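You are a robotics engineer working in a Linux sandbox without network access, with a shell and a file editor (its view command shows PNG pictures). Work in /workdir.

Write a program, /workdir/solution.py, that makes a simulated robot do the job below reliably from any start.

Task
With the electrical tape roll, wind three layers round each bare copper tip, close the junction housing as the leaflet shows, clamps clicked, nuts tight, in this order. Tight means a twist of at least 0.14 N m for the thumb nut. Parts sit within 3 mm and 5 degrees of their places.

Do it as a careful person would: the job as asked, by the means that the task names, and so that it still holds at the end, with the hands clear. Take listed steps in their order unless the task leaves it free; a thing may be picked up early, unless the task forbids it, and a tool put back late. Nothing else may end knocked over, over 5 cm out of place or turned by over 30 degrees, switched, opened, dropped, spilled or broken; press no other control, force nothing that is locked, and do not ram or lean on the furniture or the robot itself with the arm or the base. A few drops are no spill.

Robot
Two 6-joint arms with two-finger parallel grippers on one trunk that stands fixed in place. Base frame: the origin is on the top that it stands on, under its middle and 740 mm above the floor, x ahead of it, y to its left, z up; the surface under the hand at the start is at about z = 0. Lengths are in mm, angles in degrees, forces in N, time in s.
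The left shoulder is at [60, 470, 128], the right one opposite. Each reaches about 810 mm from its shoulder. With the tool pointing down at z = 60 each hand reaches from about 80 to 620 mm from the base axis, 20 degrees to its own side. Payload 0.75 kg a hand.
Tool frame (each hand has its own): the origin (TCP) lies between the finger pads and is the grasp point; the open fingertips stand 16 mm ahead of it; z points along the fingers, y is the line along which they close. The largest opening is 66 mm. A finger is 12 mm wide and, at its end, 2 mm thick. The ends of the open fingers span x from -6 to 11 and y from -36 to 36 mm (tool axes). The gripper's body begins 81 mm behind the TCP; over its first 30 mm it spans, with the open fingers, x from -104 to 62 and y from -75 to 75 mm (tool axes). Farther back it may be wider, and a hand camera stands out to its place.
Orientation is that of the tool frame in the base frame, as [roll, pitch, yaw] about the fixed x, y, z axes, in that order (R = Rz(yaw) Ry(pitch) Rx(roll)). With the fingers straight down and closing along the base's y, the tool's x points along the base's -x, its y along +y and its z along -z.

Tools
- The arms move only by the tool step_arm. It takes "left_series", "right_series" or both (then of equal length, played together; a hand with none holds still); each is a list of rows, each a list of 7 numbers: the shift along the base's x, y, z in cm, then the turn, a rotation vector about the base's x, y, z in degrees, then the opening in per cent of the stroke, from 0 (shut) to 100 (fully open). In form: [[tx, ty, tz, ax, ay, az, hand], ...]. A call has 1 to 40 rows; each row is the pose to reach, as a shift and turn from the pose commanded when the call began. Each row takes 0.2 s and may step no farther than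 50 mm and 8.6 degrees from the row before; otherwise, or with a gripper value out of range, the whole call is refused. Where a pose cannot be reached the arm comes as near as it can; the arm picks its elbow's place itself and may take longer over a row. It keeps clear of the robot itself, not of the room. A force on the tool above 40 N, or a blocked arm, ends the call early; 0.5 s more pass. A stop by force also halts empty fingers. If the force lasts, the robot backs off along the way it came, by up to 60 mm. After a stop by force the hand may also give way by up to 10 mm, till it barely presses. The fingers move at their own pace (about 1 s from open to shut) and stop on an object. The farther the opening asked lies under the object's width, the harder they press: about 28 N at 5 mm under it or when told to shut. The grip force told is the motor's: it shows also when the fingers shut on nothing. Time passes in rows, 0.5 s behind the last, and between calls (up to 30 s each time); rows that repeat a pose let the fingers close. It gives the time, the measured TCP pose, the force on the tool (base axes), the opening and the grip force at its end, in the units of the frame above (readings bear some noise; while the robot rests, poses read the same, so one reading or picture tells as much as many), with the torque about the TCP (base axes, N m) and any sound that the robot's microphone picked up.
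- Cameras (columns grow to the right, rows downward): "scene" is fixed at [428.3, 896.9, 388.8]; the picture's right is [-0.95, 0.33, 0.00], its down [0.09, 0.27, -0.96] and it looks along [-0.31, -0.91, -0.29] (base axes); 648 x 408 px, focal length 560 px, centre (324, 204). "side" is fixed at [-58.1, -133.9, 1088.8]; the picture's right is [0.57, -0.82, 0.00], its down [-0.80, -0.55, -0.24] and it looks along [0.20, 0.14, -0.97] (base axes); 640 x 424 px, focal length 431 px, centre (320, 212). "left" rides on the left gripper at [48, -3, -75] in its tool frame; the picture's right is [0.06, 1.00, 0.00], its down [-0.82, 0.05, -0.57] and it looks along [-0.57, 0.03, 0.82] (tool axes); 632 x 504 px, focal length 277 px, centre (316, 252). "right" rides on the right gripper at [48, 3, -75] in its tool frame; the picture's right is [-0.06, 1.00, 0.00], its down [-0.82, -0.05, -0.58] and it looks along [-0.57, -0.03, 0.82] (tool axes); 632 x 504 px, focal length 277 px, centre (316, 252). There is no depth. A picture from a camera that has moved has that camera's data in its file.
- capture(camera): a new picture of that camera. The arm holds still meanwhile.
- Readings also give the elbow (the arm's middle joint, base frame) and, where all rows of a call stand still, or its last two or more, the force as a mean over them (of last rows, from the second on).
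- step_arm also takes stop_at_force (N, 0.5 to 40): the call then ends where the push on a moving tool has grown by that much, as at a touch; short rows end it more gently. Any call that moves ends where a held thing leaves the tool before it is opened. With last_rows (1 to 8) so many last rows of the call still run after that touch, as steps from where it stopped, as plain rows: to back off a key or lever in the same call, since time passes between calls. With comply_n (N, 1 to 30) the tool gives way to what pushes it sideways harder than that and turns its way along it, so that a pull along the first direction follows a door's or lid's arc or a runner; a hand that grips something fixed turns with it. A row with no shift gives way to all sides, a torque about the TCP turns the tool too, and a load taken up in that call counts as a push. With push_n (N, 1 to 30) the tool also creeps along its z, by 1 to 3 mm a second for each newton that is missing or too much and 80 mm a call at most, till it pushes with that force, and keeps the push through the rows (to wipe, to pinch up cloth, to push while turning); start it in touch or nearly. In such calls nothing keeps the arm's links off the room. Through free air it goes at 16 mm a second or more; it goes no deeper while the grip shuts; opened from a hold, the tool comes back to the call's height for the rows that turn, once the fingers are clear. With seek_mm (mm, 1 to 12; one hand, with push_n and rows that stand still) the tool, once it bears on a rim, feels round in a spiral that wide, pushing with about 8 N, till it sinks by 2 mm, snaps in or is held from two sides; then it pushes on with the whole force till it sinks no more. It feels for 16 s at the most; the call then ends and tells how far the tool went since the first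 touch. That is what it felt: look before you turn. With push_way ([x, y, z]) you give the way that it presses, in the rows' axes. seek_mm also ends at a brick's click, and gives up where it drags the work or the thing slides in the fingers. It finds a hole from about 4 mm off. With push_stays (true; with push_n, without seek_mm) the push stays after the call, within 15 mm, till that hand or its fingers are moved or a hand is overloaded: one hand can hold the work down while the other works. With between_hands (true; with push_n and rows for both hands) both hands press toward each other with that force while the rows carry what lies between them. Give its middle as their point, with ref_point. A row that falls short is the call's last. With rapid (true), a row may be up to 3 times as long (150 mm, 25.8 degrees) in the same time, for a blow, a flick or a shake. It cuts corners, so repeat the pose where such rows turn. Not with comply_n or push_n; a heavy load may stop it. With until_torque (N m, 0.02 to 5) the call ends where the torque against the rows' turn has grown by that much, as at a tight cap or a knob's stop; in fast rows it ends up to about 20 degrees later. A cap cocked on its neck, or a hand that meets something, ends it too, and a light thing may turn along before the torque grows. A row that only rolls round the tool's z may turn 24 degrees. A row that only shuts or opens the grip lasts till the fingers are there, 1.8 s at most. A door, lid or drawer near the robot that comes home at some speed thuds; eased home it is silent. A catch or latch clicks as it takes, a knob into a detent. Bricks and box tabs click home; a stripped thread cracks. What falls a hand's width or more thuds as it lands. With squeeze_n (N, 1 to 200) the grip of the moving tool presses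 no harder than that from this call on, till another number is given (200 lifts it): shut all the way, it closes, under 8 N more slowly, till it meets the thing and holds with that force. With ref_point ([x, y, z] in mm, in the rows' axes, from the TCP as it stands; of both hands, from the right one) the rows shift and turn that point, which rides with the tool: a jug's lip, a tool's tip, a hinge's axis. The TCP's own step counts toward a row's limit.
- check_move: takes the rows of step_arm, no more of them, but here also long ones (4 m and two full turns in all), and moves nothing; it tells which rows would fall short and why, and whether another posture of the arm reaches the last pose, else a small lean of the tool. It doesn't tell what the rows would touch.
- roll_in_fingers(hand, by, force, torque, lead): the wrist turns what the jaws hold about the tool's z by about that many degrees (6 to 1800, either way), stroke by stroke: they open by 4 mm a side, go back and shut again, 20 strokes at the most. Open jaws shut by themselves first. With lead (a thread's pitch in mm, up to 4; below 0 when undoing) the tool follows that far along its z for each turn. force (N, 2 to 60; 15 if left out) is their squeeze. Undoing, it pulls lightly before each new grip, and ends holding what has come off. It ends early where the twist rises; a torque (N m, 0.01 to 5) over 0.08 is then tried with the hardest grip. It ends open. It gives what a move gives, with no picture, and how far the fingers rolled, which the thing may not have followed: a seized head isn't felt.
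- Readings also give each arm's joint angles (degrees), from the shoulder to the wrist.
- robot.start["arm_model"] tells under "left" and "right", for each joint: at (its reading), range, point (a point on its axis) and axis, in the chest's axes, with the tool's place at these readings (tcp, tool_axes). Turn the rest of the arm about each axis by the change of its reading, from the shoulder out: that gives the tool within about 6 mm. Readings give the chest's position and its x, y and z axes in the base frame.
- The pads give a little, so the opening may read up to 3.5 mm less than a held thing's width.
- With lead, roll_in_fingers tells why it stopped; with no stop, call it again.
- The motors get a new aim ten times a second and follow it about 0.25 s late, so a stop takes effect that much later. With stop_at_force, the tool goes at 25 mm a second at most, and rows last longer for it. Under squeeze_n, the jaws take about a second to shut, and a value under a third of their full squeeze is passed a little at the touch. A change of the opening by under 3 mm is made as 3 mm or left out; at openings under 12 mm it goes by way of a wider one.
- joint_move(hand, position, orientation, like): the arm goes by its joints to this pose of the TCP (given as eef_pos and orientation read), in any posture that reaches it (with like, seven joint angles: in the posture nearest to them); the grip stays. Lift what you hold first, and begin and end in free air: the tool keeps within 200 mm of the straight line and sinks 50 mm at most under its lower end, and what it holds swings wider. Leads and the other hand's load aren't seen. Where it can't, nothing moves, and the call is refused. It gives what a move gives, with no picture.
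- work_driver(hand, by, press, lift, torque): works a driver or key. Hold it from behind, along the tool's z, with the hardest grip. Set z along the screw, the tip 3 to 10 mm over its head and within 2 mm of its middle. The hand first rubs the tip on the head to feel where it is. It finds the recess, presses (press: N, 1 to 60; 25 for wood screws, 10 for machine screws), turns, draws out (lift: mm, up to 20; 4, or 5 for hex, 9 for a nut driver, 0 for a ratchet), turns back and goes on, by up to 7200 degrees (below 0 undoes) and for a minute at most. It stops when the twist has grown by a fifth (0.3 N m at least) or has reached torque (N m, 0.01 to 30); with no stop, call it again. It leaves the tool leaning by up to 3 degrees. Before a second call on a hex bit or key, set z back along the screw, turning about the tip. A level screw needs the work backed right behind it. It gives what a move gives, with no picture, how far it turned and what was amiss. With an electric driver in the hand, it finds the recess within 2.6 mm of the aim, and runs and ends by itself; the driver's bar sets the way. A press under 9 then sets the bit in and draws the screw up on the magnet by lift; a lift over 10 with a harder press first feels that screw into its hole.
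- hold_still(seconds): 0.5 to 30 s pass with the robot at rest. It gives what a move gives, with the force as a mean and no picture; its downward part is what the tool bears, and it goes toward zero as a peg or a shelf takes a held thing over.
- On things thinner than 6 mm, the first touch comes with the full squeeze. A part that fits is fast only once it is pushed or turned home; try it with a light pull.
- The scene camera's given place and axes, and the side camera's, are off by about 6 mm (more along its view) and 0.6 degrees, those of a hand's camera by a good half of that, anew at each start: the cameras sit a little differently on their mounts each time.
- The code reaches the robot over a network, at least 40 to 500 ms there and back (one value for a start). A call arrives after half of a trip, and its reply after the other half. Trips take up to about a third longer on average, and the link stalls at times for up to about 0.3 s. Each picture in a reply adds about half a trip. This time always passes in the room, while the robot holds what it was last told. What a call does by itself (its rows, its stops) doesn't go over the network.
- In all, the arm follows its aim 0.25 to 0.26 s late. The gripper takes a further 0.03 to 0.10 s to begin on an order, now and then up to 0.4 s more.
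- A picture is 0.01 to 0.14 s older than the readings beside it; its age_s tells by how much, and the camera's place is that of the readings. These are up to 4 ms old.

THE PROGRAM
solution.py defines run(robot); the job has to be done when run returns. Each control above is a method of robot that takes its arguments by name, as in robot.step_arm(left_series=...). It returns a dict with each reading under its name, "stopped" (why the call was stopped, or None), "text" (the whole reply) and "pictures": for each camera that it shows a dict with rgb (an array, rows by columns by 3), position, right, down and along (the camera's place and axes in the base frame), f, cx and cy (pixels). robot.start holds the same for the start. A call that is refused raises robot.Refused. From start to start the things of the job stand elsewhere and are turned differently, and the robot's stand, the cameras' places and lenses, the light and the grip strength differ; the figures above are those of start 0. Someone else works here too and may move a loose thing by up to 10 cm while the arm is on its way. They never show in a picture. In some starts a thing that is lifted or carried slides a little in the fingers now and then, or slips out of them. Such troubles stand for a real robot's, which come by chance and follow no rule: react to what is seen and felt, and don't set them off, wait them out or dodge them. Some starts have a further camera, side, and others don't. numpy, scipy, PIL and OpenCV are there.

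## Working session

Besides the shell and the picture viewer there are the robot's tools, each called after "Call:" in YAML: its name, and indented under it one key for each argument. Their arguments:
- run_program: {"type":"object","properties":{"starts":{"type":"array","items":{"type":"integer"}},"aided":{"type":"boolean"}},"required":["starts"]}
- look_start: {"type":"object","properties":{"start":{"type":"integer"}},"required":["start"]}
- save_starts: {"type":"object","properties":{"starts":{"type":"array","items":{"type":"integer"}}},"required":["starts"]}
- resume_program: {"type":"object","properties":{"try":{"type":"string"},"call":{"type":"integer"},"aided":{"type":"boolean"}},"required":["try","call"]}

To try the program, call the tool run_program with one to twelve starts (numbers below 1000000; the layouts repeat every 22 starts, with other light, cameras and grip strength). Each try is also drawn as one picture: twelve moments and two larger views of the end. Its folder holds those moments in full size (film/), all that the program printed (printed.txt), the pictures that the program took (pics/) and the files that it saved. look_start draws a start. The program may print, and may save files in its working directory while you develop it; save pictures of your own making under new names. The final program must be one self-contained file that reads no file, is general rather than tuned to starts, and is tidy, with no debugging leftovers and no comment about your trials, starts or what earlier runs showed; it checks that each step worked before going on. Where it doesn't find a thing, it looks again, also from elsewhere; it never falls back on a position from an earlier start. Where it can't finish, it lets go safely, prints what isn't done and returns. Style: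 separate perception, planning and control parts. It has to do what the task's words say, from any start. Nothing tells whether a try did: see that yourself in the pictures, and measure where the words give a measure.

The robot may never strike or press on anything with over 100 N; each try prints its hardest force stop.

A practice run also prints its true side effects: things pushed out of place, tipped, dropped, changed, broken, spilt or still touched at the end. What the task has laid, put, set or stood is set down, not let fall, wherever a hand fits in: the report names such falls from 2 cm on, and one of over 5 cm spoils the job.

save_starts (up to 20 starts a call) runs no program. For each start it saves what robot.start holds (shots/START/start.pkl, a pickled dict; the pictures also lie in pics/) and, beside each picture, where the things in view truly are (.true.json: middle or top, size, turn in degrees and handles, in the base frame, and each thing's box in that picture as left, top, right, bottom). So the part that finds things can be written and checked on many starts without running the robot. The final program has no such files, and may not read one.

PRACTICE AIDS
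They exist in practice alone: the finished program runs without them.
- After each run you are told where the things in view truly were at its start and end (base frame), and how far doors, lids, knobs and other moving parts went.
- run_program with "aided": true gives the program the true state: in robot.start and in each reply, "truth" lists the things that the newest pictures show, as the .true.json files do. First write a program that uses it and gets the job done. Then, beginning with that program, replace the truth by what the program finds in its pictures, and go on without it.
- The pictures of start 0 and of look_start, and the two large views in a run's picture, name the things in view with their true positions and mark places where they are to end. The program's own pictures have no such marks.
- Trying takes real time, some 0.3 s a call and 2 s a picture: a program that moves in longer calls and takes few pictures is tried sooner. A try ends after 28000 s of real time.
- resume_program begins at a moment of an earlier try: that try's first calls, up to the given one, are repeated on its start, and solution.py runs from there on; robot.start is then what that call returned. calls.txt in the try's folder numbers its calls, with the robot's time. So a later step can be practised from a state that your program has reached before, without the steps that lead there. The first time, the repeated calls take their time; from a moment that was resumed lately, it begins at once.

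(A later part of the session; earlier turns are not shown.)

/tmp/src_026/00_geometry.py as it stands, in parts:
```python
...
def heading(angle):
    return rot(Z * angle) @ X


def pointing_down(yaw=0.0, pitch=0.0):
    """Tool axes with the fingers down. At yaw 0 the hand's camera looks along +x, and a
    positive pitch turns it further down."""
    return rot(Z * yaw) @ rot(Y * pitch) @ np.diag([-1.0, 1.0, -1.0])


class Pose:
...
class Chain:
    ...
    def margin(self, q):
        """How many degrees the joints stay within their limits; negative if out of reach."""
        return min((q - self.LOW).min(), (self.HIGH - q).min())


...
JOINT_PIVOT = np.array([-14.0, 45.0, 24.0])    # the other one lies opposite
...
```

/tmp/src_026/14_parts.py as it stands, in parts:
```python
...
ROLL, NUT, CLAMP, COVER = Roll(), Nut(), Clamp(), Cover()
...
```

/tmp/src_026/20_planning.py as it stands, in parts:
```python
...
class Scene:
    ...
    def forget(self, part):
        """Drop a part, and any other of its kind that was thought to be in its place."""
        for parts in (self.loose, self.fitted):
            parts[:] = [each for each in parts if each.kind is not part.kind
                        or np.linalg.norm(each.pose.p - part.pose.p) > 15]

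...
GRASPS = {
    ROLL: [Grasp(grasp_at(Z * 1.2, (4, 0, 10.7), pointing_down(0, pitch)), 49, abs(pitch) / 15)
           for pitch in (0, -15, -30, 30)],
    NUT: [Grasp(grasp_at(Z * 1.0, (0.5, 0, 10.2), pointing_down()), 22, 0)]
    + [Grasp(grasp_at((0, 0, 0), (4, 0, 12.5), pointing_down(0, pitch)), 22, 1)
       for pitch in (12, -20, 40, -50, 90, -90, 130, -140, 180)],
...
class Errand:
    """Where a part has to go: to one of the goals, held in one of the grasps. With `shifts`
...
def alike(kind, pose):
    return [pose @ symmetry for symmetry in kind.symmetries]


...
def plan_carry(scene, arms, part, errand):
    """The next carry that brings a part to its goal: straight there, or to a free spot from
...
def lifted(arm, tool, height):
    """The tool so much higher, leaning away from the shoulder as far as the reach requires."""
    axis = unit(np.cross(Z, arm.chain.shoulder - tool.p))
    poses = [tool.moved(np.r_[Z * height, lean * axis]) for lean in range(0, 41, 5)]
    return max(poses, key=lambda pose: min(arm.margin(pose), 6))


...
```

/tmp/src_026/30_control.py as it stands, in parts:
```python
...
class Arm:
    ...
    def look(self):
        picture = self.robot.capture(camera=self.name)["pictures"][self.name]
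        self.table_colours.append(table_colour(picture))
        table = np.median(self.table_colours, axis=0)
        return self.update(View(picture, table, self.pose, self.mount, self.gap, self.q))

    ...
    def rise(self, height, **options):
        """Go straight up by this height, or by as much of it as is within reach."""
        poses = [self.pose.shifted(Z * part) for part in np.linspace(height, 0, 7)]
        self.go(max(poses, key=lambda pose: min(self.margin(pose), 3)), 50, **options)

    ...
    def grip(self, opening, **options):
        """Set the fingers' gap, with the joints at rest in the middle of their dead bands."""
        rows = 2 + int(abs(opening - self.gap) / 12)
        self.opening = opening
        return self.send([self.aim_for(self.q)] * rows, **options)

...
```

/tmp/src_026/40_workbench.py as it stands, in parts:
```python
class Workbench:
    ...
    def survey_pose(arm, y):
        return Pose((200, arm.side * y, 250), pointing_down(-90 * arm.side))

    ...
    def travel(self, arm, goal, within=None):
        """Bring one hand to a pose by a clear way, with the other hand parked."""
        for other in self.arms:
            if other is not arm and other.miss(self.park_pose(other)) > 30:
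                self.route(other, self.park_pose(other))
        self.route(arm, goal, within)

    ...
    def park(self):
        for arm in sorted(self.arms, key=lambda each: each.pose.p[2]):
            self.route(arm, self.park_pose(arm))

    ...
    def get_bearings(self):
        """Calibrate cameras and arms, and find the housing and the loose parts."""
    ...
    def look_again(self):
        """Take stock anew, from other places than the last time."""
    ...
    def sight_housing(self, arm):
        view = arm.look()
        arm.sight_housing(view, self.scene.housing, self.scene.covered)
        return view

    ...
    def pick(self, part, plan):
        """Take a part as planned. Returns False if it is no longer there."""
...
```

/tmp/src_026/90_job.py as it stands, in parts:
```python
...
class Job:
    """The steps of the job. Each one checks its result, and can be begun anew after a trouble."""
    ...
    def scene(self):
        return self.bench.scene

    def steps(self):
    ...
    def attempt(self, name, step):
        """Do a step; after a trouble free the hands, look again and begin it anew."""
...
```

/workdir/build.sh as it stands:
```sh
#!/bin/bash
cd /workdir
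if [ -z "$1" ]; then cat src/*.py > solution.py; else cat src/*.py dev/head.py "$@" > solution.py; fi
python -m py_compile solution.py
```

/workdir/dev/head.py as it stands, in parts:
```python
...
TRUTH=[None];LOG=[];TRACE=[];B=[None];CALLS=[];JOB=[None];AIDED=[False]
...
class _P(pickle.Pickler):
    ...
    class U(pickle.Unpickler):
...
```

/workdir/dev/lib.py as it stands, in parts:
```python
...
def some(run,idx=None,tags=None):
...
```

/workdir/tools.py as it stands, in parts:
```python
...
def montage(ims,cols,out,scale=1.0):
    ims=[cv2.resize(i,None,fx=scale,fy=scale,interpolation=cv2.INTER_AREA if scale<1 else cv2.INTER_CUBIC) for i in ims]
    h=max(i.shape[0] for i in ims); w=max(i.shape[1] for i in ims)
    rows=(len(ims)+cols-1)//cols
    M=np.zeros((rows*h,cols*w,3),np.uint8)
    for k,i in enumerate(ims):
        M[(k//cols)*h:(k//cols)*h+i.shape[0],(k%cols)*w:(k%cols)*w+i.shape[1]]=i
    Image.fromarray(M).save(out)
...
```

View /workdir/pics/m1.png

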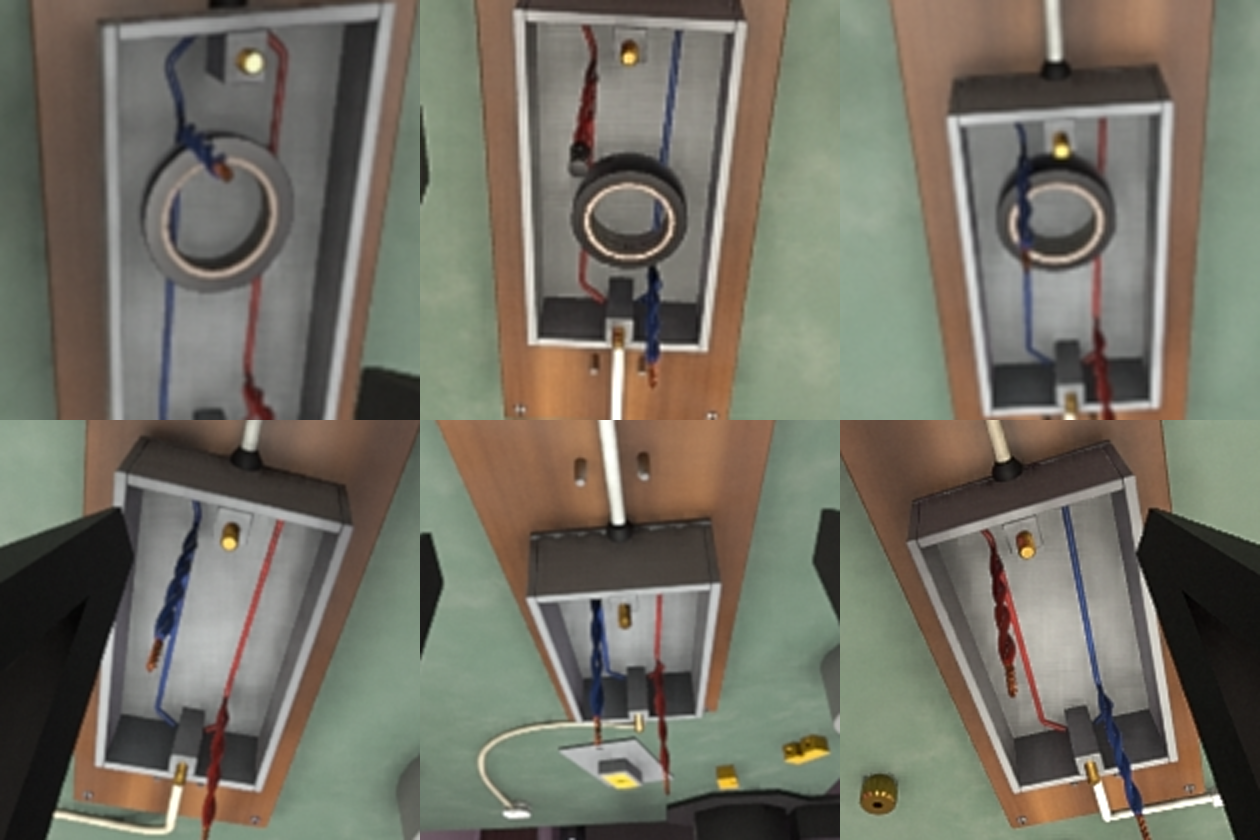

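```bash
cd /workdir && python - <<'E'
exec(open('dev/lib.py').read())
v=list(some('028_start112',idx=[54]))[0]
for t in v.d['truth']:
    if any(k in t['name'] for k in ('roll','clamp')): print(t)
E
cat > dev/x15.py <<'E'
def drop(job,kind,where):
    b=job.bench
    part=[p for p in b.scene.loose if p.kind is kind]
    if not part: return
    part=part[0]
    plan=plan_carry(b.scene,b.arms,part,Errand(kind,alike(kind,part.pose),GRASPS[kind][:1]))
    if plan.rating<-2 or not b.pick(part,plan): b.scene.forget(part);return
    arm=plan.arm
    goal=Pose(b.scene.housing(where),pointing_down(RNG.uniform(-40,40)));goal=lifted(arm,goal,0)
    b.travel(arm,goal)
    arm.held=None;arm.grip(arm.gap+4);b.scene.forget(part);arm.grip(66);arm.rise(60)
    b.travel(arm,b.survey_pose(arm,110+arm.side*b.scene.housing.p[1]));arm.look('after')
    print('DROP',kind.name,np.round(where),[(np.round(np.subtract(t['centre'],b.scene.housing.p)).tolist(),t.get('tilt')) for t in TRUTH[0] if kind.name.split()[-1] in t['name']])
def _run(robot):
    global RNG
    RNG=np.random.default_rng(int(abs(robot.start['left_ft_force'][0]*1000+robot.start['right_ft_force'][1]*100+robot.start['left_eef_pos'][0]*10)))
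    job=Job(robot);job.steps();b=job.bench;b.get_bearings();U=RNG.uniform
    tip=JOINT_PIVOT*(1,1,0)*RNG.choice([1,-1])
    for kind,where in ((ROLL,tip+47*heading(U(0,360))+Z*U(125,330)),(CLAMP,(U(-50,50),U(-130,130),U(125,140))),(NUT,(U(-60,60),RNG.choice([1,-1])*U(85,130),U(100,130))),(CLAMP,(U(-70,30),U(90,150),U(90,110)))):
        try: drop(job,kind,np.array(where))
        except Trouble as t: print(t);job.attempt('free',b.free_hands)
    b.look_again()
    for arm in b.arms:
        for y in (-110,0,110):
            goal=Pose(b.scene.housing((10,y,150)),pointing_down(0,10))
            if arm.margin(goal)>3: b.travel(arm,goal);b.sight_housing(arm)
    b.park()
E
./build.sh dev/x15.py
```

```text
{'name': 'electrical tape roll', 'centre': [183.0, -118.0, 25.0], 'size': [49.0, 49.0, 17.0], 'yaw': -154.0, 'tilt': 0, 'foot_top_z': [16.0, 33.0]}
{'name': 'lead clamp', 'centre': [24.0, 184.0, 8.0], 'size': [16.0, 40.0, 20.0], 'yaw': 144.0, 'tilt': 90, 'foot_top_z': [0.0, 16.0]}
{'name': 'lead clamp', 'centre': [92.0, 273.0, 8.0], 'size': [16.0, 40.0, 20.0], 'yaw': 11.0, 'tilt': 90, 'foot_top_z': [0.0, 16.0]}
```

Call:
run_program:
  starts: [110,111,112,113,114,115,116,117,118,119,120,80]
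  aided: true

```text
start 110: the program ran to its end; ended at 183 s after 114 calls; force stops 0; side effects: none; picture: runs/029_start110/film.png
truly, at the start (base frame, mm): electrical tape roll middle [120.0, -220.0, 9.0], turned 107.0 degrees; junction housing middle [180.0, 0.0, 29.0], turned -90.0 degrees; junction cover middle [214.0, 310.0, 10.0], turned -105.0 degrees; lead clamp middle [79.0, 167.0, 8.0], turned 93.0 degrees; thumb nut middle [306.0, 19.0, 8.0], turned -46.0 degrees; lead clamp middle [93.0, 289.0, 8.0], turned 99.0 degrees; thumb nut middle [56.0, -273.0, 8.0], turned -149.0 degrees; blue twisted joint middle [194.0, -45.0, 62.0], turned to 0.0 degrees (shut 0.0, open 90.0); jointed plug lead middle [311.0, 281.0, 5.0]; red twisted joint middle [166.0, 45.0, 62.0], turned to 0.0 degrees (shut 0.0, open 90.0); dead lead plug middle [361.0, 490.0, 8.0], turned -175.0 degrees; leaflet middle [497.0, 123.0, 133.0], turned -90.0 degrees; taping card middle [525.0, -235.0, 133.0], turned -88.0 degrees
truly, at the end (base frame, mm): electrical tape roll middle [185.0, 1.0, 25.0], turned 18.0 degrees; junction housing middle [180.0, 0.0, 29.0], turned -90.0 degrees; junction cover middle [214.0, 310.0, 10.0], turned -105.0 degrees; lead clamp middle [79.0, 167.0, 8.0], turned 93.0 degrees; thumb nut middle [327.0, -64.0, 8.0], turned -47.0 degrees; lead clamp middle [93.0, 289.0, 8.0], turned 99.0 degrees; thumb nut middle [56.0, -273.0, 8.0], turned -149.0 degrees; jointed plug lead middle [311.0, 281.0, 5.0]; dead lead plug middle [361.0, 490.0, 8.0], turned -175.0 degrees; red twisted joint middle [166.0, 45.0, 62.0], turned to 0.0 degrees (shut 0.0, open 90.0); taping card middle [525.0, -235.0, 133.0], turned -88.0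 degrees; blue twisted joint middle [194.0, -45.0, 62.0], turned to 0.0 degrees (shut 0.0, open 90.0); leaflet middle [497.0, 123.0, 133.0], turned -90.0 degrees
truly, parts that move: blue twisted joint turns from 0 (shut) to 90 (open) degrees: 0 at the start, 0 to 0 on the way, 0 at the end; red twisted joint turns from 0 (shut) to 90 (open) degrees: 0 at the start, 0 to 0 on the way, 0 at the end
DROP tape roll [ -4.  -2. 188.] [([7.0, -2.0, 25.0], 0)]

start 111: the program ran to its end; ended at 203 s after 114 calls; force stops 0; side effects: none; picture: runs/029_start111/film.png
truly, at the start (base frame, mm): electrical tape roll middle [109.0, -307.0, 9.0], turned -142.0 degrees; junction housing middle [180.0, 0.0, 29.0], turned -90.0 degrees; junction cover middle [185.0, 294.0, 10.0], turned 111.0 degrees; lead clamp middle [56.0, 201.0, 8.0], turned 59.0 degrees; thumb nut middle [175.0, -215.0, 8.0], turned -124.0 degrees; lead clamp middle [85.0, 328.0, 8.0], turned -19.0 degrees; thumb nut middle [55.0, -162.0, 8.0], turned 9.0 degrees; blue twisted joint middle [194.0, -45.0, 62.0], turned to 0.0 degrees (shut 0.0, open 90.0); red twisted joint middle [166.0, 45.0, 62.0], turned to 0.0 degrees (shut 0.0, open 90.0); jointed plug lead middle [311.0, 281.0, 5.0]; leaflet middle [510.0, 165.0, 133.0], turned -85.0 degrees; taping card middle [510.0, -246.0, 133.0], turned -87.0 degrees; dead lead plug middle [361.0, 490.0, 8.0], turned -175.0 degrees
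truly, at the end (base frame, mm): electrical tape roll middle [20.0, 84.0, 9.0], turned 6.0 degrees; junction housing middle [180.0, 0.0, 29.0], turned -90.0 degrees; junction cover middle [185.0, 294.0, 10.0], turned 111.0 degrees; lead clamp middle [56.0, 201.0, 8.0], turned 59.0 degrees; thumb nut middle [107.0, -226.0, 8.0], turned -139.0 degrees; lead clamp middle [85.0, 328.0, 8.0], turned -19.0 degrees; thumb nut middle [55.0, -162.0, 8.0], turned 9.0 degrees; jointed plug lead middle [311.0, 281.0, 5.0]; dead lead plug middle [361.0, 490.0, 8.0], turned -175.0 degrees; taping card middle [510.0, -246.0, 133.0], turned -87.0 degrees; red twisted joint middle [166.0, 45.0, 62.0], turned to 0.0 degrees (shut 0.0, open 90.0); blue twisted joint middle [194.0, -45.0, 62.0], turned to 0.0 degrees (shut 0.0, open 90.0); leaflet middle [510.0, 165.0, 133.0], turned -85.0 degrees
truly, parts that move: blue twisted joint turns from 0 (shut) to 90 (open) degrees: 0 at the start, 0 to 0 on the way, 0 at the end; red twisted joint turns from 0 (shut) to 90 (open) degrees: 0 at the start, 0 to 0 on the way, 0 at the end
DROP tape roll [-61.  44. 238.] [([-153.0, 83.0, 9.0], 180)]

start 112: the program ran to its end; ended at 208 s after 135 calls; force stops 0; side effects: none; picture: runs/029_start112/film.png
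truly, at the start (base frame, mm): electrical tape roll middle [296.0, -309.0, 9.0], turned 47.0 degrees; junction housing middle [180.0, -100.0, 29.0], turned -90.0 degrees; junction cover middle [209.0, 224.0, 10.0], turned -76.0 degrees; lead clamp middle [24.0, 184.0, 8.0], turned 144.0 degrees; thumb nut middle [147.0, -317.0, 8.0], turned -156.0 degrees; lead clamp middle [92.0, 273.0, 8.0], turned 11.0 degrees; thumb nut middle [51.0, -204.0, 8.0], turned 160.0 degrees; blue twisted joint middle [194.0, -145.0, 62.0], turned to 0.0 degrees (shut 0.0, open 90.0); red twisted joint middle [166.0, -55.0, 62.0], turned to 0.0 degrees (shut 0.0, open 90.0); jointed plug lead middle [311.0, 181.0, 5.0]; leaflet middle [532.0, 22.0, 133.0], turned -90.0 degrees; taping card middle [516.0, -335.0, 133.0], turned -96.0 degrees; dead lead plug middle [361.0, 390.0, 8.0], turned -175.0 degrees
truly, at the end (base frame, mm): electrical tape roll middle [30.0, -104.0, 9.0], turned 167.0 degrees; junction housing middle [180.0, -100.0, 29.0], turned -90.0 degrees; junction cover middle [209.0, 224.0, 10.0], turned -76.0 degrees; lead clamp middle [24.0, 184.0, 8.0], turned 144.0 degrees; thumb nut middle [161.0, 1.0, 22.0], turned -89.0 degrees; lead clamp middle [92.0, 273.0, 8.0], turned 11.0 degrees; thumb nut middle [51.0, -204.0, 8.0], turned 160.0 degrees; dead lead plug middle [361.0, 390.0, 8.0], turned -175.0 degrees; blue twisted joint middle [194.0, -145.0, 62.0], turned to 0.0 degrees (shut 0.0, open 90.0); jointed plug lead middle [311.0, 181.0, 5.0]; taping card middle [516.0, -335.0, 133.0], turned -96.0 degrees; red twisted joint middle [166.0, -55.0, 62.0], turned to 0.0 degrees (shut 0.0, open 90.0)
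truly, parts that move: blue twisted joint turns from 0 (shut) to 90 (open) degrees: 0 at the start, 0 to 0 on the way, 0 at the end; red twisted joint turns from 0 (shut) to 90 (open) degrees: 0 at the start, 0 to 0 on the way, 0 at the end
DROP tape roll [-37.   4. 293.] [([-144.0, -7.0, 9.0], 180)]
DROP thumb nut [ 54. 110. 115.] [([-13.0, 98.0, 22.0], 90), ([-123.0, -107.0, 8.0], 0)]

start 113: the program ran to its end; ended at 211 s after 130 calls; force stops 0; side effects: none; picture: runs/029_start113/film.png
truly, at the start (base frame, mm): electrical tape roll middle [225.0, -450.0, 9.0], turned 155.0 degrees; junction housing middle [180.0, -100.0, 29.0], turned -90.0 degrees; junction cover middle [163.0, 211.0, 10.0], turned -105.0 degrees; lead clamp middle [64.0, -67.0, 8.0], turned -116.0 degrees; thumb nut middle [21.0, -324.0, 8.0], turned 27.0 degrees; lead clamp middle [6.0, 224.0, 8.0], turned -138.0 degrees; thumb nut middle [107.0, -262.0, 8.0], turned -177.0 degrees; dead lead plug middle [361.0, 390.0, 8.0], turned -175.0 degrees; taping card middle [509.0, -373.0, 133.0], turned -92.0 degrees; jointed plug lead middle [310.0, 181.0, 5.0]; blue twisted joint middle [194.0, -145.0, 62.0], turned to 0.0 degrees (shut 0.0, open 90.0); leaflet middle [481.0, 80.0, 133.0], turned -90.0 degrees
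truly, at the end (base frame, mm): electrical tape roll middle [186.0, -105.0, 25.0], turned 64.0 degrees; junction housing middle [180.0, -100.0, 29.0], turned -90.0 degrees; junction cover middle [163.0, 211.0, 10.0], turned -105.0 degrees; lead clamp middle [64.0, -67.0, 8.0], turned -116.0 degrees; thumb nut middle [21.0, -324.0, 8.0], turned 27.0 degrees; lead clamp middle [6.0, 224.0, 8.0], turned -138.0 degrees; thumb nut middle [128.0, -14.0, 20.0], turned 176.0 degrees; dead lead plug middle [361.0, 390.0, 8.0], turned -175.0 degrees; blue twisted joint middle [194.0, -145.0, 62.0], turned to -0.0 degrees (shut 0.0, open 90.0); taping card middle [509.0, -373.0, 133.0], turned -92.0 degrees; jointed plug lead middle [310.0, 181.0, 5.0]; red twisted joint middle [166.0, -55.0, 62.0], turned to 0.0 degrees (shut 0.0, open 90.0)
truly, parts that move: blue twisted joint turns from 0 (shut) to 90 (open) degrees: 0 at the start, 0 to 0 on the way, -0 at the end; red twisted joint turns from 0 (shut) to 90 (open) degrees: 0 at the start, 0 to 0 on the way, 0 at the end
DROP tape roll [ 20.  12. 227.] [([6.0, -5.0, 25.0], 0)]
DROP thumb nut [-53.  86. 114.] [([-159.0, -224.0, 8.0], 0), ([-52.0, 86.0, 20.0], 0)]

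start 114: the program ran to its end; ended at 216 s after 134 calls; force stops 0; side effects: none; picture: runs/029_start114/film.png
truly, at the start (base frame, mm): electrical tape roll middle [198.0, -370.0, 9.0], turned -8.0 degrees; junction housing middle [180.0, -50.0, 29.0], turned -90.0 degrees; junction cover middle [246.0, 276.0, 10.0], turned -73.0 degrees; lead clamp middle [74.0, 219.0, 8.0], turned -128.0 degrees; thumb nut middle [35.0, -238.0, 8.0], turned 66.0 degrees; lead clamp middle [17.0, 338.0, 8.0], turned -176.0 degrees; thumb nut middle [85.0, -26.0, 8.0], turned -36.0 degrees; blue twisted joint middle [194.0, -95.0, 62.0], turned to 0.0 degrees (shut 0.0, open 90.0); leaflet middle [512.0, 48.0, 133.0], turned -91.0 degrees; jointed plug lead middle [311.0, 231.0, 5.0]; red twisted joint middle [166.0, -5.0, 62.0], turned to 0.0 degrees (shut 0.0, open 90.0); dead lead plug middle [361.0, 440.0, 8.0], turned -175.0 degrees; taping card middle [495.0, -371.0, 133.0], turned -93.0 degrees
truly, at the end (base frame, mm): electrical tape roll middle [340.0, -116.0, 9.0], turned -145.0 degrees; junction housing middle [180.0, -50.0, 29.0], turned -90.0 degrees; junction cover middle [246.0, 276.0, 10.0], turned -73.0 degrees; lead clamp middle [74.0, 219.0, 8.0], turned -128.0 degrees; thumb nut middle [35.0, -238.0, 8.0], turned 66.0 degrees; lead clamp middle [17.0, 338.0, 8.0], turned -176.0 degrees; thumb nut middle [131.0, 67.0, 22.0], turned -170.0 degrees; dead lead plug middle [361.0, 440.0, 8.0], turned -175.0 degrees; jointed plug lead middle [311.0, 231.0, 5.0]; taping card middle [495.0, -371.0, 133.0], turned -93.0 degrees; blue twisted joint middle [194.0, -95.0, 62.0], turned to 0.0 degrees (shut 0.0, open 90.0); red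 twisted joint middle [166.0, -5.0, 62.0], turned to 0.0 degrees (shut 0.0, open 90.0)
truly, parts that move: blue twisted joint turns from 0 (shut) to 90 (open) degrees: 0 at the start, 0 to 0 on the way, 0 at the end; red twisted joint turns from 0 (shut) to 90 (open) degrees: 0 at the start, 0 to 0 on the way, 0 at the end
DROP tape roll [ 61. -49. 180.] [([159.0, -66.0, 9.0], 180)]
DROP thumb nut [-41.  97. 119.] [([-146.0, -188.0, 8.0], 0), ([-50.0, 117.0, 22.0], 90)]

start 115: the program ran to its end; ended at 232 s after 131 calls; force stops 0; side effects: none; picture: runs/029_start115/film.png
truly, at the start (base frame, mm): electrical tape roll middle [287.0, -429.0, 9.0], turned -38.0 degrees; junction housing middle [180.0, -100.0, 29.0], turned -90.0 degrees; junction cover middle [262.0, 208.0, 10.0], turned -83.0 degrees; lead clamp middle [99.0, 106.0, 8.0], turned -89.0 degrees; thumb nut middle [81.0, -343.0, 8.0], turned 135.0 degrees; lead clamp middle [94.0, 184.0, 8.0], turned -146.0 degrees; thumb nut middle [29.0, -234.0, 8.0], turned 112.0 degrees; taping card middle [520.0, -406.0, 133.0], turned -89.0 degrees; dead lead plug middle [361.0, 390.0, 8.0], turned -175.0 degrees; blue twisted joint middle [194.0, -145.0, 62.0], turned to 0.0 degrees (shut 0.0, open 90.0); jointed plug lead middle [311.0, 181.0, 5.0]
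truly, at the end (base frame, mm): electrical tape roll middle [171.0, -84.0, 25.0], turned 13.0 degrees; junction housing middle [180.0, -100.0, 29.0], turned -90.0 degrees; junction cover middle [262.0, 208.0, 10.0], turned -83.0 degrees; lead clamp middle [99.0, 106.0, 8.0], turned -89.0 degrees; thumb nut middle [81.0, -343.0, 8.0], turned 135.0 degrees; lead clamp middle [94.0, 184.0, 8.0], turned -146.0 degrees; thumb nut middle [43.0, 85.0, 10.0], turned 53.0 degrees; dead lead plug middle [361.0, 390.0, 8.0], turned -175.0 degrees; blue twisted joint middle [194.0, -145.0, 62.0], turned to -0.0 degrees (shut 0.0, open 90.0); jointed plug lead middle [311.0, 181.0, 5.0]; taping card middle [520.0, -406.0, 133.0], turned -89.0 degrees; red twisted joint middle [166.0, -55.0, 62.0], turned to 0.0 degrees (shut 0.0, open 90.0)
truly, parts that move: blue twisted joint turns from 0 (shut) to 90 (open) degrees: 0 at the start, 0 to 0 on the way, -0 at the end; red twisted joint turns from 0 (shut) to 90 (open) degrees: 0 at the start, 0 to 0 on the way, 0 at the end
DROP tape roll [ -6.  -3. 213.] [([-5.0, 18.0, 25.0], 180)]
DROP thumb nut [-26. 105. 108.] [([-95.0, -241.0, 8.0], 0), ([-133.0, 187.0, 10.0], 90)]

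start 116: the program ran to its end; ended at 234 s after 138 calls; force stops 0; side effects: tj tape on the floor; picture: runs/029_start116/film.png
truly, at the start (base frame, mm): electrical tape roll middle [6.0, -131.0, 9.0], turned -14.0 degrees; junction housing middle [180.0, -100.0, 29.0], turned -90.0 degrees; junction cover middle [187.0, 232.0, 10.0], turned -101.0 degrees; lead clamp middle [55.0, 135.0, 8.0], turned -19.0 degrees; thumb nut middle [236.0, -375.0, 8.0], turned -4.0 degrees; lead clamp middle [11.0, 197.0, 8.0], turned -61.0 degrees; thumb nut middle [357.0, -173.0, 8.0], turned -77.0 degrees; leaflet middle [500.0, 112.0, 133.0], turned -91.0 degrees; taping card middle [505.0, -293.0, 133.0], turned -89.0 degrees; blue twisted joint middle [194.0, -145.0, 62.0], turned to 0.0 degrees (shut 0.0, open 90.0); jointed plug lead middle [311.0, 181.0, 5.0]; red twisted joint middle [166.0, -55.0, 62.0], turned to 0.0 degrees (shut 0.0, open 90.0); dead lead plug middle [361.0, 390.0, 8.0], turned -175.0 degrees
truly, at the end (base frame, mm): electrical tape roll middle [-111.0, -1285.0, -715.0], turned -160.0 degrees; junction housing middle [180.0, -100.0, 29.0], turned -90.0 degrees; junction cover middle [187.0, 232.0, 10.0], turned -101.0 degrees; lead clamp middle [55.0, 135.0, 8.0], turned -19.0 degrees; thumb nut middle [54.0, 31.0, 8.0], turned 166.0 degrees; lead clamp middle [11.0, 197.0, 8.0], turned -61.0 degrees; thumb nut middle [357.0, -173.0, 8.0], turned -77.0 degrees; dead lead plug middle [361.0, 390.0, 8.0], turned -175.0 degrees; blue twisted joint middle [194.0, -145.0, 62.0], turned to 0.0 degrees (shut 0.0, open 90.0); jointed plug lead middle [311.0, 181.0, 5.0]; taping card middle [505.0, -293.0, 133.0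], turned -89.0 degrees; red twisted joint middle [166.0, -55.0, 62.0], turned to 0.0 degrees (shut 0.0, open 90.0); leaflet middle [500.0, 112.0, 133.0], turned -91.0 degrees
truly, parts that move: blue twisted joint turns from 0 (shut) to 90 (open) degrees: 0 at the start, 0 to 0 on the way, 0 at the end; red twisted joint turns from 0 (shut) to 90 (open) degrees: 0 at the start, 0 to 0 on the way, 0 at the end
DROP tape roll [-57.  26. 298.] [([-290.0, -1187.0, -715.0], 90)]
DROP thumb nut [-34. 112. 114.] [([-125.0, 129.0, 8.0], 180), ([178.0, -75.0, 8.0], 0)]

start 117: the program ran to its end; ended at 202 s after 132 calls; force stops 0; side effects: none; picture: runs/029_start117/film.png
truly, at the start (base frame, mm): electrical tape roll middle [137.0, -240.0, 9.0], turned 55.0 degrees; junction housing middle [180.0, 0.0, 29.0], turned -90.0 degrees; junction cover middle [183.0, 324.0, 10.0], turned -98.0 degrees; lead clamp middle [75.0, 324.0, 8.0], turned 42.0 degrees; thumb nut middle [295.0, -305.0, 8.0], turned 114.0 degrees; lead clamp middle [72.0, 197.0, 8.0], turned 54.0 degrees; thumb nut middle [15.0, -106.0, 8.0], turned 16.0 degrees; blue twisted joint middle [194.0, -45.0, 62.0], turned to 0.0 degrees (shut 0.0, open 90.0); taping card middle [506.0, -197.0, 133.0], turned -94.0 degrees; red twisted joint middle [166.0, 45.0, 62.0], turned to 0.0 degrees (shut 0.0, open 90.0); leaflet middle [488.0, 167.0, 133.0], turned -90.0 degrees; jointed plug lead middle [311.0, 281.0, 5.0]; dead lead plug middle [361.0, 490.0, 8.0], turned -175.0 degrees
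truly, at the end (base frame, mm): electrical tape roll middle [172.0, 6.0, 25.0], turned -153.0 degrees; junction housing middle [180.0, 0.0, 29.0], turned -90.0 degrees; junction cover middle [183.0, 324.0, 10.0], turned -98.0 degrees; lead clamp middle [75.0, 324.0, 8.0], turned 42.0 degrees; thumb nut middle [151.0, 141.0, 20.0], turned -54.0 degrees; lead clamp middle [72.0, 197.0, 8.0], turned 54.0 degrees; thumb nut middle [15.0, -106.0, 8.0], turned 16.0 degrees; jointed plug lead middle [311.0, 281.0, 5.0]; dead lead plug middle [361.0, 490.0, 8.0], turned -175.0 degrees; taping card middle [506.0, -197.0, 133.0], turned -94.0 degrees; blue twisted joint middle [194.0, -45.0, 62.0], turned to 0.0 degrees (shut 0.0, open 90.0); leaflet middle [488.0, 167.0, 133.0], turned -90.0 degrees; red twisted joint middle [166.0, 45.0, 62.0], turned to 0.0 degrees (shut 0.0, open 90.0)
truly, parts that move: blue twisted joint turns from 0 (shut) to 90 (open) degrees: 0 at the start, 0 to 0 on the way, 0 at the end; red twisted joint turns from 0 (shut) to 90 (open) degrees: 0 at the start, 0 to 0 on the way, 0 at the end
DROP tape roll [ 16.   9. 238.] [([-8.0, 7.0, 25.0], 180)]
DROP thumb nut [ 36. 125. 125.] [([-29.0, 142.0, 20.0], 180), ([-165.0, -105.0, 8.0], 0)]

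start 118: the program ran to its end; ended at 225 s after 133 calls; force stops 0; side effects: none; picture: runs/029_start118/film.png
truly, at the start (base frame, mm): electrical tape roll middle [17.0, -235.0, 9.0], turned 29.0 degrees; junction housing middle [180.0, -100.0, 29.0], turned -90.0 degrees; junction cover middle [218.0, 195.0, 10.0], turned -110.0 degrees; lead clamp middle [26.0, 121.0, 8.0], turned -90.0 degrees; thumb nut middle [19.0, -161.0, 8.0], turned 149.0 degrees; lead clamp middle [78.0, 224.0, 8.0], turned -132.0 degrees; thumb nut middle [234.0, -395.0, 8.0], turned -42.0 degrees; blue twisted joint middle [194.0, -145.0, 62.0], turned to 0.0 degrees (shut 0.0, open 90.0); dead lead plug middle [361.0, 390.0, 8.0], turned -175.0 degrees; taping card middle [538.0, -334.0, 133.0], turned -90.0 degrees; red twisted joint middle [166.0, -55.0, 62.0], turned to 0.0 degrees (shut 0.0, open 90.0); jointed plug lead middle [310.0, 181.0, 5.0]
truly, at the end (base frame, mm): electrical tape roll middle [283.0, 2.0, 9.0], turned 120.0 degrees; junction housing middle [180.0, -100.0, 29.0], turned -90.0 degrees; junction cover middle [218.0, 195.0, 10.0], turned -110.0 degrees; lead clamp middle [26.0, 121.0, 8.0], turned -90.0 degrees; thumb nut middle [19.0, -161.0, 8.0], turned 149.0 degrees; lead clamp middle [78.0, 224.0, 8.0], turned -132.0 degrees; thumb nut middle [98.0, 2.0, 10.0], turned -111.0 degrees; dead lead plug middle [361.0, 390.0, 8.0], turned -175.0 degrees; blue twisted joint middle [194.0, -145.0, 62.0], turned to 0.0 degrees (shut 0.0, open 90.0); jointed plug lead middle [310.0, 181.0, 5.0]; taping card middle [538.0, -334.0, 133.0], turned -90.0 degrees; red twisted joint middle [166.0, -55.0, 62.0], turned to 0.0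 degrees (shut 0.0, open 90.0)
truly, parts that move: blue twisted joint turns from 0 (shut) to 90 (open) degrees: 0 at the start, 0 to 0 on the way, 0 at the end; red twisted joint turns from 0 (shut) to 90 (open) degrees: 0 at the start, 0 to 0 on the way, 0 at the end
DROP tape roll [ 22.  76. 229.] [([104.0, 102.0, 9.0], 180)]
DROP thumb nut [-50.  87. 115.] [([-160.0, -61.0, 8.0], 0), ([-81.0, 102.0, 10.0], 90)]

start 119: the program ran to its end; ended at 204 s after 132 calls; force stops 0; side effects: none; picture: runs/029_start119/film.png
truly, at the start (base frame, mm): electrical tape roll middle [39.0, -326.0, 9.0], turned -61.0 degrees; junction housing middle [180.0, 0.0, 29.0], turned -90.0 degrees; junction cover middle [238.0, 447.0, 10.0], turned -55.0 degrees; lead clamp middle [88.0, 230.0, 8.0], turned -123.0 degrees; thumb nut middle [43.0, -105.0, 8.0], turned 116.0 degrees; lead clamp middle [20.0, 280.0, 8.0], turned -42.0 degrees; thumb nut middle [92.0, -173.0, 8.0], turned 148.0 degrees; taping card middle [492.0, -294.0, 133.0], turned -81.0 degrees; dead lead plug middle [361.0, 490.0, 8.0], turned -175.0 degrees; jointed plug lead middle [311.0, 281.0, 5.0]; leaflet middle [497.0, 98.0, 133.0], turned -88.0 degrees
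truly, at the end (base frame, mm): electrical tape roll middle [359.0, 64.0, 9.0], turned 171.0 degrees; junction housing middle [180.0, 0.0, 29.0], turned -90.0 degrees; junction cover middle [238.0, 447.0, 10.0], turned -55.0 degrees; lead clamp middle [88.0, 230.0, 8.0], turned -123.0 degrees; thumb nut middle [43.0, -105.0, 8.0], turned 116.0 degrees; lead clamp middle [20.0, 280.0, 8.0], turned -42.0 degrees; thumb nut middle [122.0, -93.0, 20.0], turned 118.0 degrees; jointed plug lead middle [311.0, 281.0, 5.0]; dead lead plug middle [361.0, 490.0, 8.0], turned -175.0 degrees; taping card middle [492.0, -294.0, 133.0], turned -81.0 degrees; red twisted joint middle [166.0, 45.0, 62.0], turned to 0.0 degrees (shut 0.0, open 90.0); blue twisted joint middle [194.0, -45.0, 62.0], turned to 0.0 degrees (shut 0.0, open 90.0); leaflet middle [497.0, 98.0, 133.0], turned -88.0 degrees
truly, parts that move: blue twisted joint turns from 0 (shut) to 90 (open) degrees: 0 at the start, 0 to 0 on the way, 0 at the end; red twisted joint turns from 0 (shut) to 90 (open) degrees: 0 at the start, 0 to 0 on the way, 0 at the end
DROP tape roll [ 49. -14. 199.] [([179.0, 64.0, 9.0], 0)]
DROP thumb nut [-55. -94. 122.] [([-137.0, -105.0, 8.0], 0), ([-58.0, -93.0, 20.0], 0)]

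start 120: the program ran to its end; ended at 219 s after 137 calls; force stops 0; side effects: tj tape on the floor; picture: runs/029_start120/film.png
truly, at the start (base frame, mm): electrical tape roll middle [47.0, -286.0, 9.0], turned -58.0 degrees; junction housing middle [180.0, 0.0, 29.0], turned -90.0 degrees; junction cover middle [267.0, 317.0, 10.0], turned -103.0 degrees; lead clamp middle [18.0, 108.0, 8.0], turned 136.0 degrees; thumb nut middle [216.0, -354.0, 8.0], turned 67.0 degrees; lead clamp middle [42.0, 333.0, 8.0], turned 130.0 degrees; thumb nut middle [183.0, -275.0, 8.0], turned 147.0 degrees; blue twisted joint middle [194.0, -45.0, 62.0], turned to 0.0 degrees (shut 0.0, open 90.0); red twisted joint middle [166.0, 45.0, 62.0], turned to 0.0 degrees (shut 0.0, open 90.0); taping card middle [504.0, -276.0, 133.0], turned -89.0 degrees; leaflet middle [505.0, 106.0, 133.0], turned -89.0 degrees; jointed plug lead middle [310.0, 281.0, 5.0]
truly, at the end (base frame, mm): electrical tape roll middle [-1668.0, -568.0, -715.0], turned 130.0 degrees; junction housing middle [180.0, 0.0, 29.0], turned -90.0 degrees; junction cover middle [267.0, 322.0, 10.0], turned -106.0 degrees; lead clamp middle [18.0, 108.0, 8.0], turned 136.0 degrees; thumb nut middle [216.0, -354.0, 8.0], turned 67.0 degrees; lead clamp middle [42.0, 333.0, 8.0], turned 130.0 degrees; thumb nut middle [289.0, 214.0, 8.0], turned -10.0 degrees; jointed plug lead middle [310.0, 281.0, 5.0]; dead lead plug middle [361.0, 490.0, 8.0], turned -175.0 degrees; taping card middle [504.0, -276.0, 133.0], turned -89.0 degrees; blue twisted joint middle [194.0, -45.0, 62.0], turned to 0.0 degrees (shut 0.0, open 90.0); red twisted joint middle [166.0, 45.0, 62.0], turned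 to 0.0 degrees (shut 0.0, open 90.0); leaflet middle [505.0, 106.0, 133.0], turned -89.0 degrees
truly, parts that move: blue twisted joint turns from 0 (shut) to 90 (open) degrees: 0 at the start, 0 to 0 on the way, 0 at the end; red twisted joint turns from 0 (shut) to 90 (open) degrees: 0 at the start, 0 to 0 on the way, 0 at the end
DROP tape roll [-22. -75. 276.] [([-1800.0, -619.0, -715.0], 90)]
DROP thumb nut [-18. 122. 125.] [([39.0, -351.0, 8.0], 0), ([112.0, 217.0, 8.0], 0)]

start 80: the program ran to its end; ended at 222 s after 126 calls; force stops 0; side effects: none; picture: runs/029_start80/film.png
truly, at the start (base frame, mm): electrical tape roll middle [49.0, -289.0, 9.0], turned -30.0 degrees; junction housing middle [180.0, 0.0, 29.0], turned -90.0 degrees; junction cover middle [56.0, 210.0, 10.0], turned -173.0 degrees; lead clamp middle [278.0, -56.0, 8.0], turned -16.0 degrees; thumb nut middle [198.0, -353.0, 8.0], turned -50.0 degrees; lead clamp middle [47.0, 328.0, 8.0], turned 35.0 degrees; thumb nut middle [273.0, -298.0, 8.0], turned -119.0 degrees; dead lead plug middle [361.0, 490.0, 8.0], turned -175.0 degrees; taping card middle [503.0, -280.0, 133.0], turned -104.0 degrees; jointed plug lead middle [310.0, 281.0, 5.0]; blue twisted joint middle [194.0, -45.0, 62.0], turned to 0.0 degrees (shut 0.0, open 90.0); leaflet middle [492.0, 147.0, 133.0], turned -89.0 degrees; red twisted joint middle [166.0, 45.0, 62.0], turned to 0.0 degrees (shut 0.0, open 90.0)
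truly, at the end (base frame, mm): electrical tape roll middle [65.0, 135.0, 9.0], turned -15.0 degrees; junction housing middle [180.0, 0.0, 29.0], turned -90.0 degrees; junction cover middle [56.0, 210.0, 10.0], turned -173.0 degrees; lead clamp middle [278.0, -56.0, 8.0], turned -16.0 degrees; thumb nut middle [164.0, -125.0, 20.0], turned -71.0 degrees; lead clamp middle [47.0, 328.0, 8.0], turned 35.0 degrees; thumb nut middle [273.0, -298.0, 8.0], turned -119.0 degrees; jointed plug lead middle [310.0, 281.0, 5.0]; dead lead plug middle [361.0, 490.0, 8.0], turned -175.0 degrees; taping card middle [503.0, -280.0, 133.0], turned -104.0 degrees; blue twisted joint middle [194.0, -45.0, 62.0], turned to 0.0 degrees (shut 0.0, open 90.0); red twisted joint middle [166.0, 45.0, 62.0], turned to 0.0 degrees (shut 0.0, open 90.0); leaflet middle [492.0, 147.0, 133.0], turned -89.0 degrees
truly, parts that move: blue twisted joint turns from 0 (shut) to 90 (open) degrees: 0 at the start, 0 to 0 on the way, 0 at the end; red twisted joint turns from 0 (shut) to 90 (open) degrees: 0 at the start, 0 to 0 on the way, 0 at the end
DROP tape roll [-44.  81. 174.] [([-116.0, 138.0, 9.0], 0)]
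DROP thumb nut [ -16. -126.  108.] [([-17.0, -122.0, 20.0], 0), ([92.0, -295.0, 8.0], 0)]
```

```bash
cd /workdir && for s in 111 120; do grep -B22 -A5 "passed its limit" runs/028_start$s/trace.txt | cut -c1-150; echo; done
```

```text
  . 924.4 r grip<press_on 3 [ 200.6 -400.4  247.7] F [ 0.4 -0.3 -1.1] g 65.7 
  . 927.0 l travel<press_on 8 [214.5 -71.8 250.4] F [-2.9  8.1 -3.8] g 53.6 
  . 931.4 l travel<press_on 18 [196.8 403.2 250.8] F [ 2.7 -2.2  2.5] g 53.6 
  . 932.6 l travel<press_on 2 [201.3 399.3 246.6] F [-1.7  2.2 -2.7] g 53.6 
  . 936.1 r travel<press_on 13 [ 172.3 -109.5   72.7] F [-1.3 -5.7  0.6] g 65.7 
  . 937.3 r travel<press_on 2 [ 173.4 -107.9   72.6] F [-2.2 -4.7 -1.3] g 65.7 
#90 r measure_fitted<confirm [ 173.4 -107.9   72.6] t 937.3
   fit lead clamp off [-0.4  0.2  0.7 -0.1  0.3  0.3] 0.92 174
  . 940.0 r grip<press_on 7 [ 173.5 -108.1   73.9] F [ 0.  -0.3 -0.4] g 0.0 
  . 941.8 r press_on<clamp 5 [ 174.3 -106.6   54.8] F [0.6 0.7 3. ] g 0.0 
  . 942.9 r press_on<clamp 2 [ 172.6 -108.3   53.3] F [-1.2 -4.   0.4] g 0.0 
  . 944.1 r press_on<clamp 2 [ 172.4 -108.    53.5] F [-0.4 -3.6 -1.1] g 0.0 
  . 945.3 r press_on<clamp 2 [ 173.7 -106.3   53.4] F [-1.  -2.7 -0.5] g 0.0 
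  . 946.5 r press_on<clamp 2 [ 173.7 -106.3   53.4] F [ 1.3 -0.6 -1.3] g 0.0 
  . 947.7 r press_on<clamp 2 [ 173.3 -107.5   53.5] F [-0.2 -4.7 -0.9] g 0.0 
  . 948.9 r bear_down<press_on 2 [ 173.5 -106.4   53.5] F [ 0.2 -1.9  0.9] g 0.0 
  . 950.1 r bear_down<press_on 2 [ 174.2 -104.2   52.6] F [ 0.9 -0.6  2.9] g 0.0 
  . 951.2 r bear_down<press_on 2 [ 174.7 -103.1   50.9] F [ 0.4 -0.9  6. ] g 0.0 
  . 952.4 r bear_down<press_on 2 [ 174.8 -102.5   50.8] F [ 0.9  1.  12. ] g 0.0 
  . 953.6 r bear_down<press_on 2 [ 174.8 -102.    50.7] F [-0.6 -3.3 20.1] g 0.0 
  . 954.8 r bear_down<press_on 2 [ 174.7 -101.9   50.7] F [-2.1 -4.9 26.4] g 0.0 
  . 956.0 r bear_down<press_on 2 [ 174.7 -101.9   50.7] F [-2.7 -9.6 32.7] g 0.0 
  >> 957.2 r stopped in row 2 (right hand): the force on the tool passed its limit at 43 N (the readings are from after the stop); the commanded pose 
  . 958.2 r bear_down<press_on 2 [ 174.6 -102.3   51.2] F [-0.8 -1.9  0. ] g 0.0 
  . 960.6 r rise<press_on 8 [ 174.5 -102.7   92.9] F [-0.3 -0.7 -4.4] g 0.0 
  . 962.8 r grip<press_on 7 [ 174.7 -102.4   93. ] F [ 0.3 -0.3 -1.6] g 66.0 
#91 r measure_fitted<confirm [ 174.7 -102.4   93. ] t 962.8
   fit lead clamp off [ 0.1 -0.1  0.6 -0.3  0.   0. ] 0.90 170

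  . 1097.0 r pick<fetch 2 [ 211.1 -358.8   26.5] F [-1.6  0.9  2.3] g 35.7 
  . 1098.5 r settle<pick 4 [ 209.9 -359.5   17.7] F [0.2 1.8 2.2] g 35.7 
  . 1099.8 r settle<pick 3 [ 210.8 -357.7   21.3] F [-0.3 -0.7 -3.9] g 35.7 
  . 1101.2 r grip<pick 4 [ 211.4 -357.3   21.7] F [-1.6 -1.4 -0.4] g 19.5 {'squeeze_n': 200}
  . 1102.8 r rise<pick 5 [ 211.7 -358.1   46.3] F [-0.1 -0.1 -3.6] g 19.4 
#118 r look_at_held<pick [ 211.7 -358.1   46.3] t 1102.8
   fit thumb nut off [ 0.2  0.1  0.1 -0.4  0.1 -0. ] 0.95 76
   fit thumb nut off [ 0.2  0.1  0.2 -0.5 -0.   0. ] 0.95 76
  . 1111.8 r travel<start_thread 40 [172.8 -68.7 114.4] F [-1.9 -6.4 -1.1] g 19.4 
  . 1112.6 r travel<start_thread 1 [172.8 -68.7 114.4] F [-2.  -6.3 -0.7] g 19.4 
  . 1113.9 r travel<start_thread 3 [175.6 -66.9 115.6] F [-0.4 -0.5 -1.7] g 19.4 
#119 r look_at_held<start_thread [175.6 -66.9 115.6] t 1113.9
   fit thumb nut off [-0.1 -0.   0.2  0.3 -0.6  0. ] 0.82 66
   fit thumb nut off [-0.1 -0.   0.3  0.2 -0.8 -0. ] 0.82 66
   housing [ 0.54 -0.14 -1.8  -0.32  0.2  -0.17] 0.93 91
  . 1116.1 r align<lower_onto 7 [175.7 -69.5  87.1] F [0.7 1.5 2.2] g 19.4 
#120 r look_at_held<align [175.7 -69.5  87.1] t 1116.1
   fit thumb nut off [-0.2 -0.1 -0.   0.4 -0.8  0. ] 0.75 61
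   fit thumb nut off [-0.2 -0.1 -0.   0.3 -0.9  0. ] 0.75 61
   housing [-0.17  0.94  0.78 -0.17  0.16  0.05] 1.00 53
  . 1117.6 r lower_onto<start_thread 3 [175.3 -69.5  82. ] F [-0.1  1.1  2.4] g 19.4 
  . 1118.6 r lower_onto<start_thread 2 [175.3 -68.8  84. ] F [-0.9 -4.3 -1.3] g 19.4 
  >> 1120.1 r stopped in row 5 (right hand): the force on the tool passed its limit at 40 N (the readings are from after the stop); the commanded pose
  . 1121.0 r lower_onto<start_thread 5 [176.2 -69.   78.2] F [-0.2 -3.4 -0.5] g 19.5 
  . 1127.2 r roll<start_thread 28 [177.  -69.   79.1] F [-1.4 -1.9 -4.9] g 19.4 
  . 1128.6 r start_thread<nut 4 [177.  -69.1  79.2] F [  0.6   1.4 -19.4] g 19.4 
  . 1129.7 r start_thread<nut 2 [177.  -69.   79.1] F [1.1 0.9 2.4] g 19.4 
  . 1131.1 r grip<regrip 3 [176.8 -67.9  79.2] F [-0.4  1.4 -0.8] g 33.4 
```

```bash
cd /workdir && awk '{printf "%s%s ", ($4=="capture"? "\n" $1 "@" $2 ":C":($4=="joint_move"?"J":".")), ""}' runs/027_start114/calls.txt | sed -n '62,135p' | tr -d ' ' | tr '\n' ' '
```

```text
318@444.7:C. 320@446.5:C............. 334@468.0:C.. 337@473.0:C.... 342@486.2:C... 346@497.4:C.. 349@502.4:C.... 354@515.6:C... 358@554.9:C. 360@556.9:C.... 365@564.0:C.... 370@578.7:C........... 382@618.2:C. 384@620.3:C.... 389@627.1:C... 393@635.1:C.. 396@637.9:C.........J... 410@656.4:C.. 413@659.0:C.....................J.. 438@688.9:C.. 441@691.4:C....................J.. 465@720.0:C....... 473@733.8:C. 475@735.9:C. 477@738.2:C. 479@740.3:C. 481@742.4:C. 483@744.4:C.... 488@752.8:C. 490@754.9:C. 492@757.1:C. 494@759.2:C. 496@761.4:C. 498@763.3:C.. 501@769.3:C...............J.. 520@792.4:C.. 523@794.8:C.............J.. 540@815.7:C....... 548@829.4:C. 550@831.5:C. 552@833.6:C. 554@835.7:C. 556@837.8:C. 558@839.8:C.... 563@848.2:C. 565@850.3:C.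 567@852.6:C. 569@854.8:C. 571@856.9:C. 573@858.8:C.. 576@864.6:C.......... 587@879.5:C... 591@903.1:C.. 594@906.0:C....... 602@916.4:C.. 605@924.4:C............. 619@960.7:C. 621@962.6:C...... 628@971.8:C... 632@983.7:C......... 642@1004.4:C. 644@1006.5:C...... 651@1015.4:C.... 656@1023.0:C. 658@1024.8:C........ 667@1036.5:C.. 670@1039.3:C........... 682@1055.0:C.... 687@1065.2:C.... 692@1073.0:C. 694@1074.8:C.... 699@1081.3:C... 703@1089.3:C. 705@1091.1:C.........J... 
```

```bash
cd /workdir && grep -A32 "passed its limit" runs/028_start111/trace.txt | sed -n '6,24p' | cut -c1-150; sed -n '/def press_on/,/^class\|^# ===/p' runs/025_start71/solution.py | head -22; python - <<'E'
from tools import *
f=['runs/027_start114/pics/%s.png'%k for k in ('396_left','410_left','413_left','438_left','523_left','576_right')]
import glob,os
f=[glob.glob('runs/027_start114/pics/%d_*.png'%k)[0] for k in (393,396,413,501,523,587)];print(f)
montage([np.array(Image.open(x).convert('RGB'))[60:400,100:530] for x in f],3,'pics/m1.png',1)
E
```

```text
   fit lead clamp off [ 0.1 -0.1  0.6 -0.3  0.   0. ] 0.90 170
  . 964.5 r grip<press_on 2 [ 174.6 -101.9   93.2] F [-0.9 -1.6 -0.3] g 66.0 
  . 965.7 r travel<press_on 2 [ 174.5 -108.4   72.4] F [0.  0.3 2.8] g 66.0 
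#92 r measure_fitted<confirm [ 174.5 -108.4   72.4] t 965.7
   fit lead clamp off [ 0.1  0.3  0.9 -0.3  0.4  0.2] 0.92 174
  . 968.3 r grip<press_on 7 [ 174.9 -109.9   72.5] F [-0.4 -3.9 -0.7] g 0.0 
  . 970.1 r press_on<clamp 5 [ 173.8 -106.6   52.9] F [ 0.4 -0.3  0.6] g 0.0 
  . 971.3 r bear_down<press_on 2 [ 174.  -105.8   51. ] F [ 1.3 -0.4  9. ] g 0.0 
  . 972.5 r bear_down<press_on 2 [ 174.1 -105.6   50.9] F [ 0.   0.  15.2] g 0.0 
  . 973.7 r bear_down<press_on 2 [ 174.1 -105.4   50.8] F [-0.3 -2.8 20.8] g 0.0 
  >> 974.9 r heard: snap
  . 974.9 r bear_down<press_on 2 [ 173.8 -105.3   49.7] F [-1.4 -7.2 24.1] g 0.0 
  . 977.3 r rise<press_on 8 [ 174.  -105.    91.8] F [ 0.2  0.2 -3.1] g 0.0 
  . 979.5 r grip<press_on 7 [ 173.5 -104.7   91.9] F [ 0.6 -0.1  0. ] g 65.7 
#93 r measure_fitted<confirm [ 173.5 -104.7   91.9] t 979.5
   fit lead clamp off [-0.2  0.3 -0.5 -0.2  0.6  0.1] 0.91 171
STEP the cover 979.5 11:15:47 283 MB
plan cover [175.1 295.1   9.7] -> 11.5 left direct [172.8   0.8  57.6] 30 [ 0.  0. -1.] [ 0.  0. -1.] 0.1s
  . 981.3 l grip<cover 3 [200.9 398.9 247.1] F [ 1.9 -2.   2.6] g 65.7 
    def press_on(self, part, force):
        """Press on the top of a fitted part with shut fingers."""
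        arm, tool = plan_press(self.scene, self.arms, part.pose(Z * part.kind.half))
        arm.grip(arm.STROKE)
        self.travel(arm, tool.shifted(Z * 25), within=2)
        tool = tool.shifted((self.confirm(arm, part).p - part.pose.p) * (1, 1, 0))
        arm.grip(0)
        arm.move(tool.shifted(Z * 5), 40, within=1)
        arm.press(force, 3.6)
        arm.rise(HOVER)
        arm.grip(arm.STROKE)
        self.confirm(arm, part)


# ======================================================================================Traceback (most recent call last):
  File "<stdin>", line 4, in <module>
IndexError: list index out of range
```

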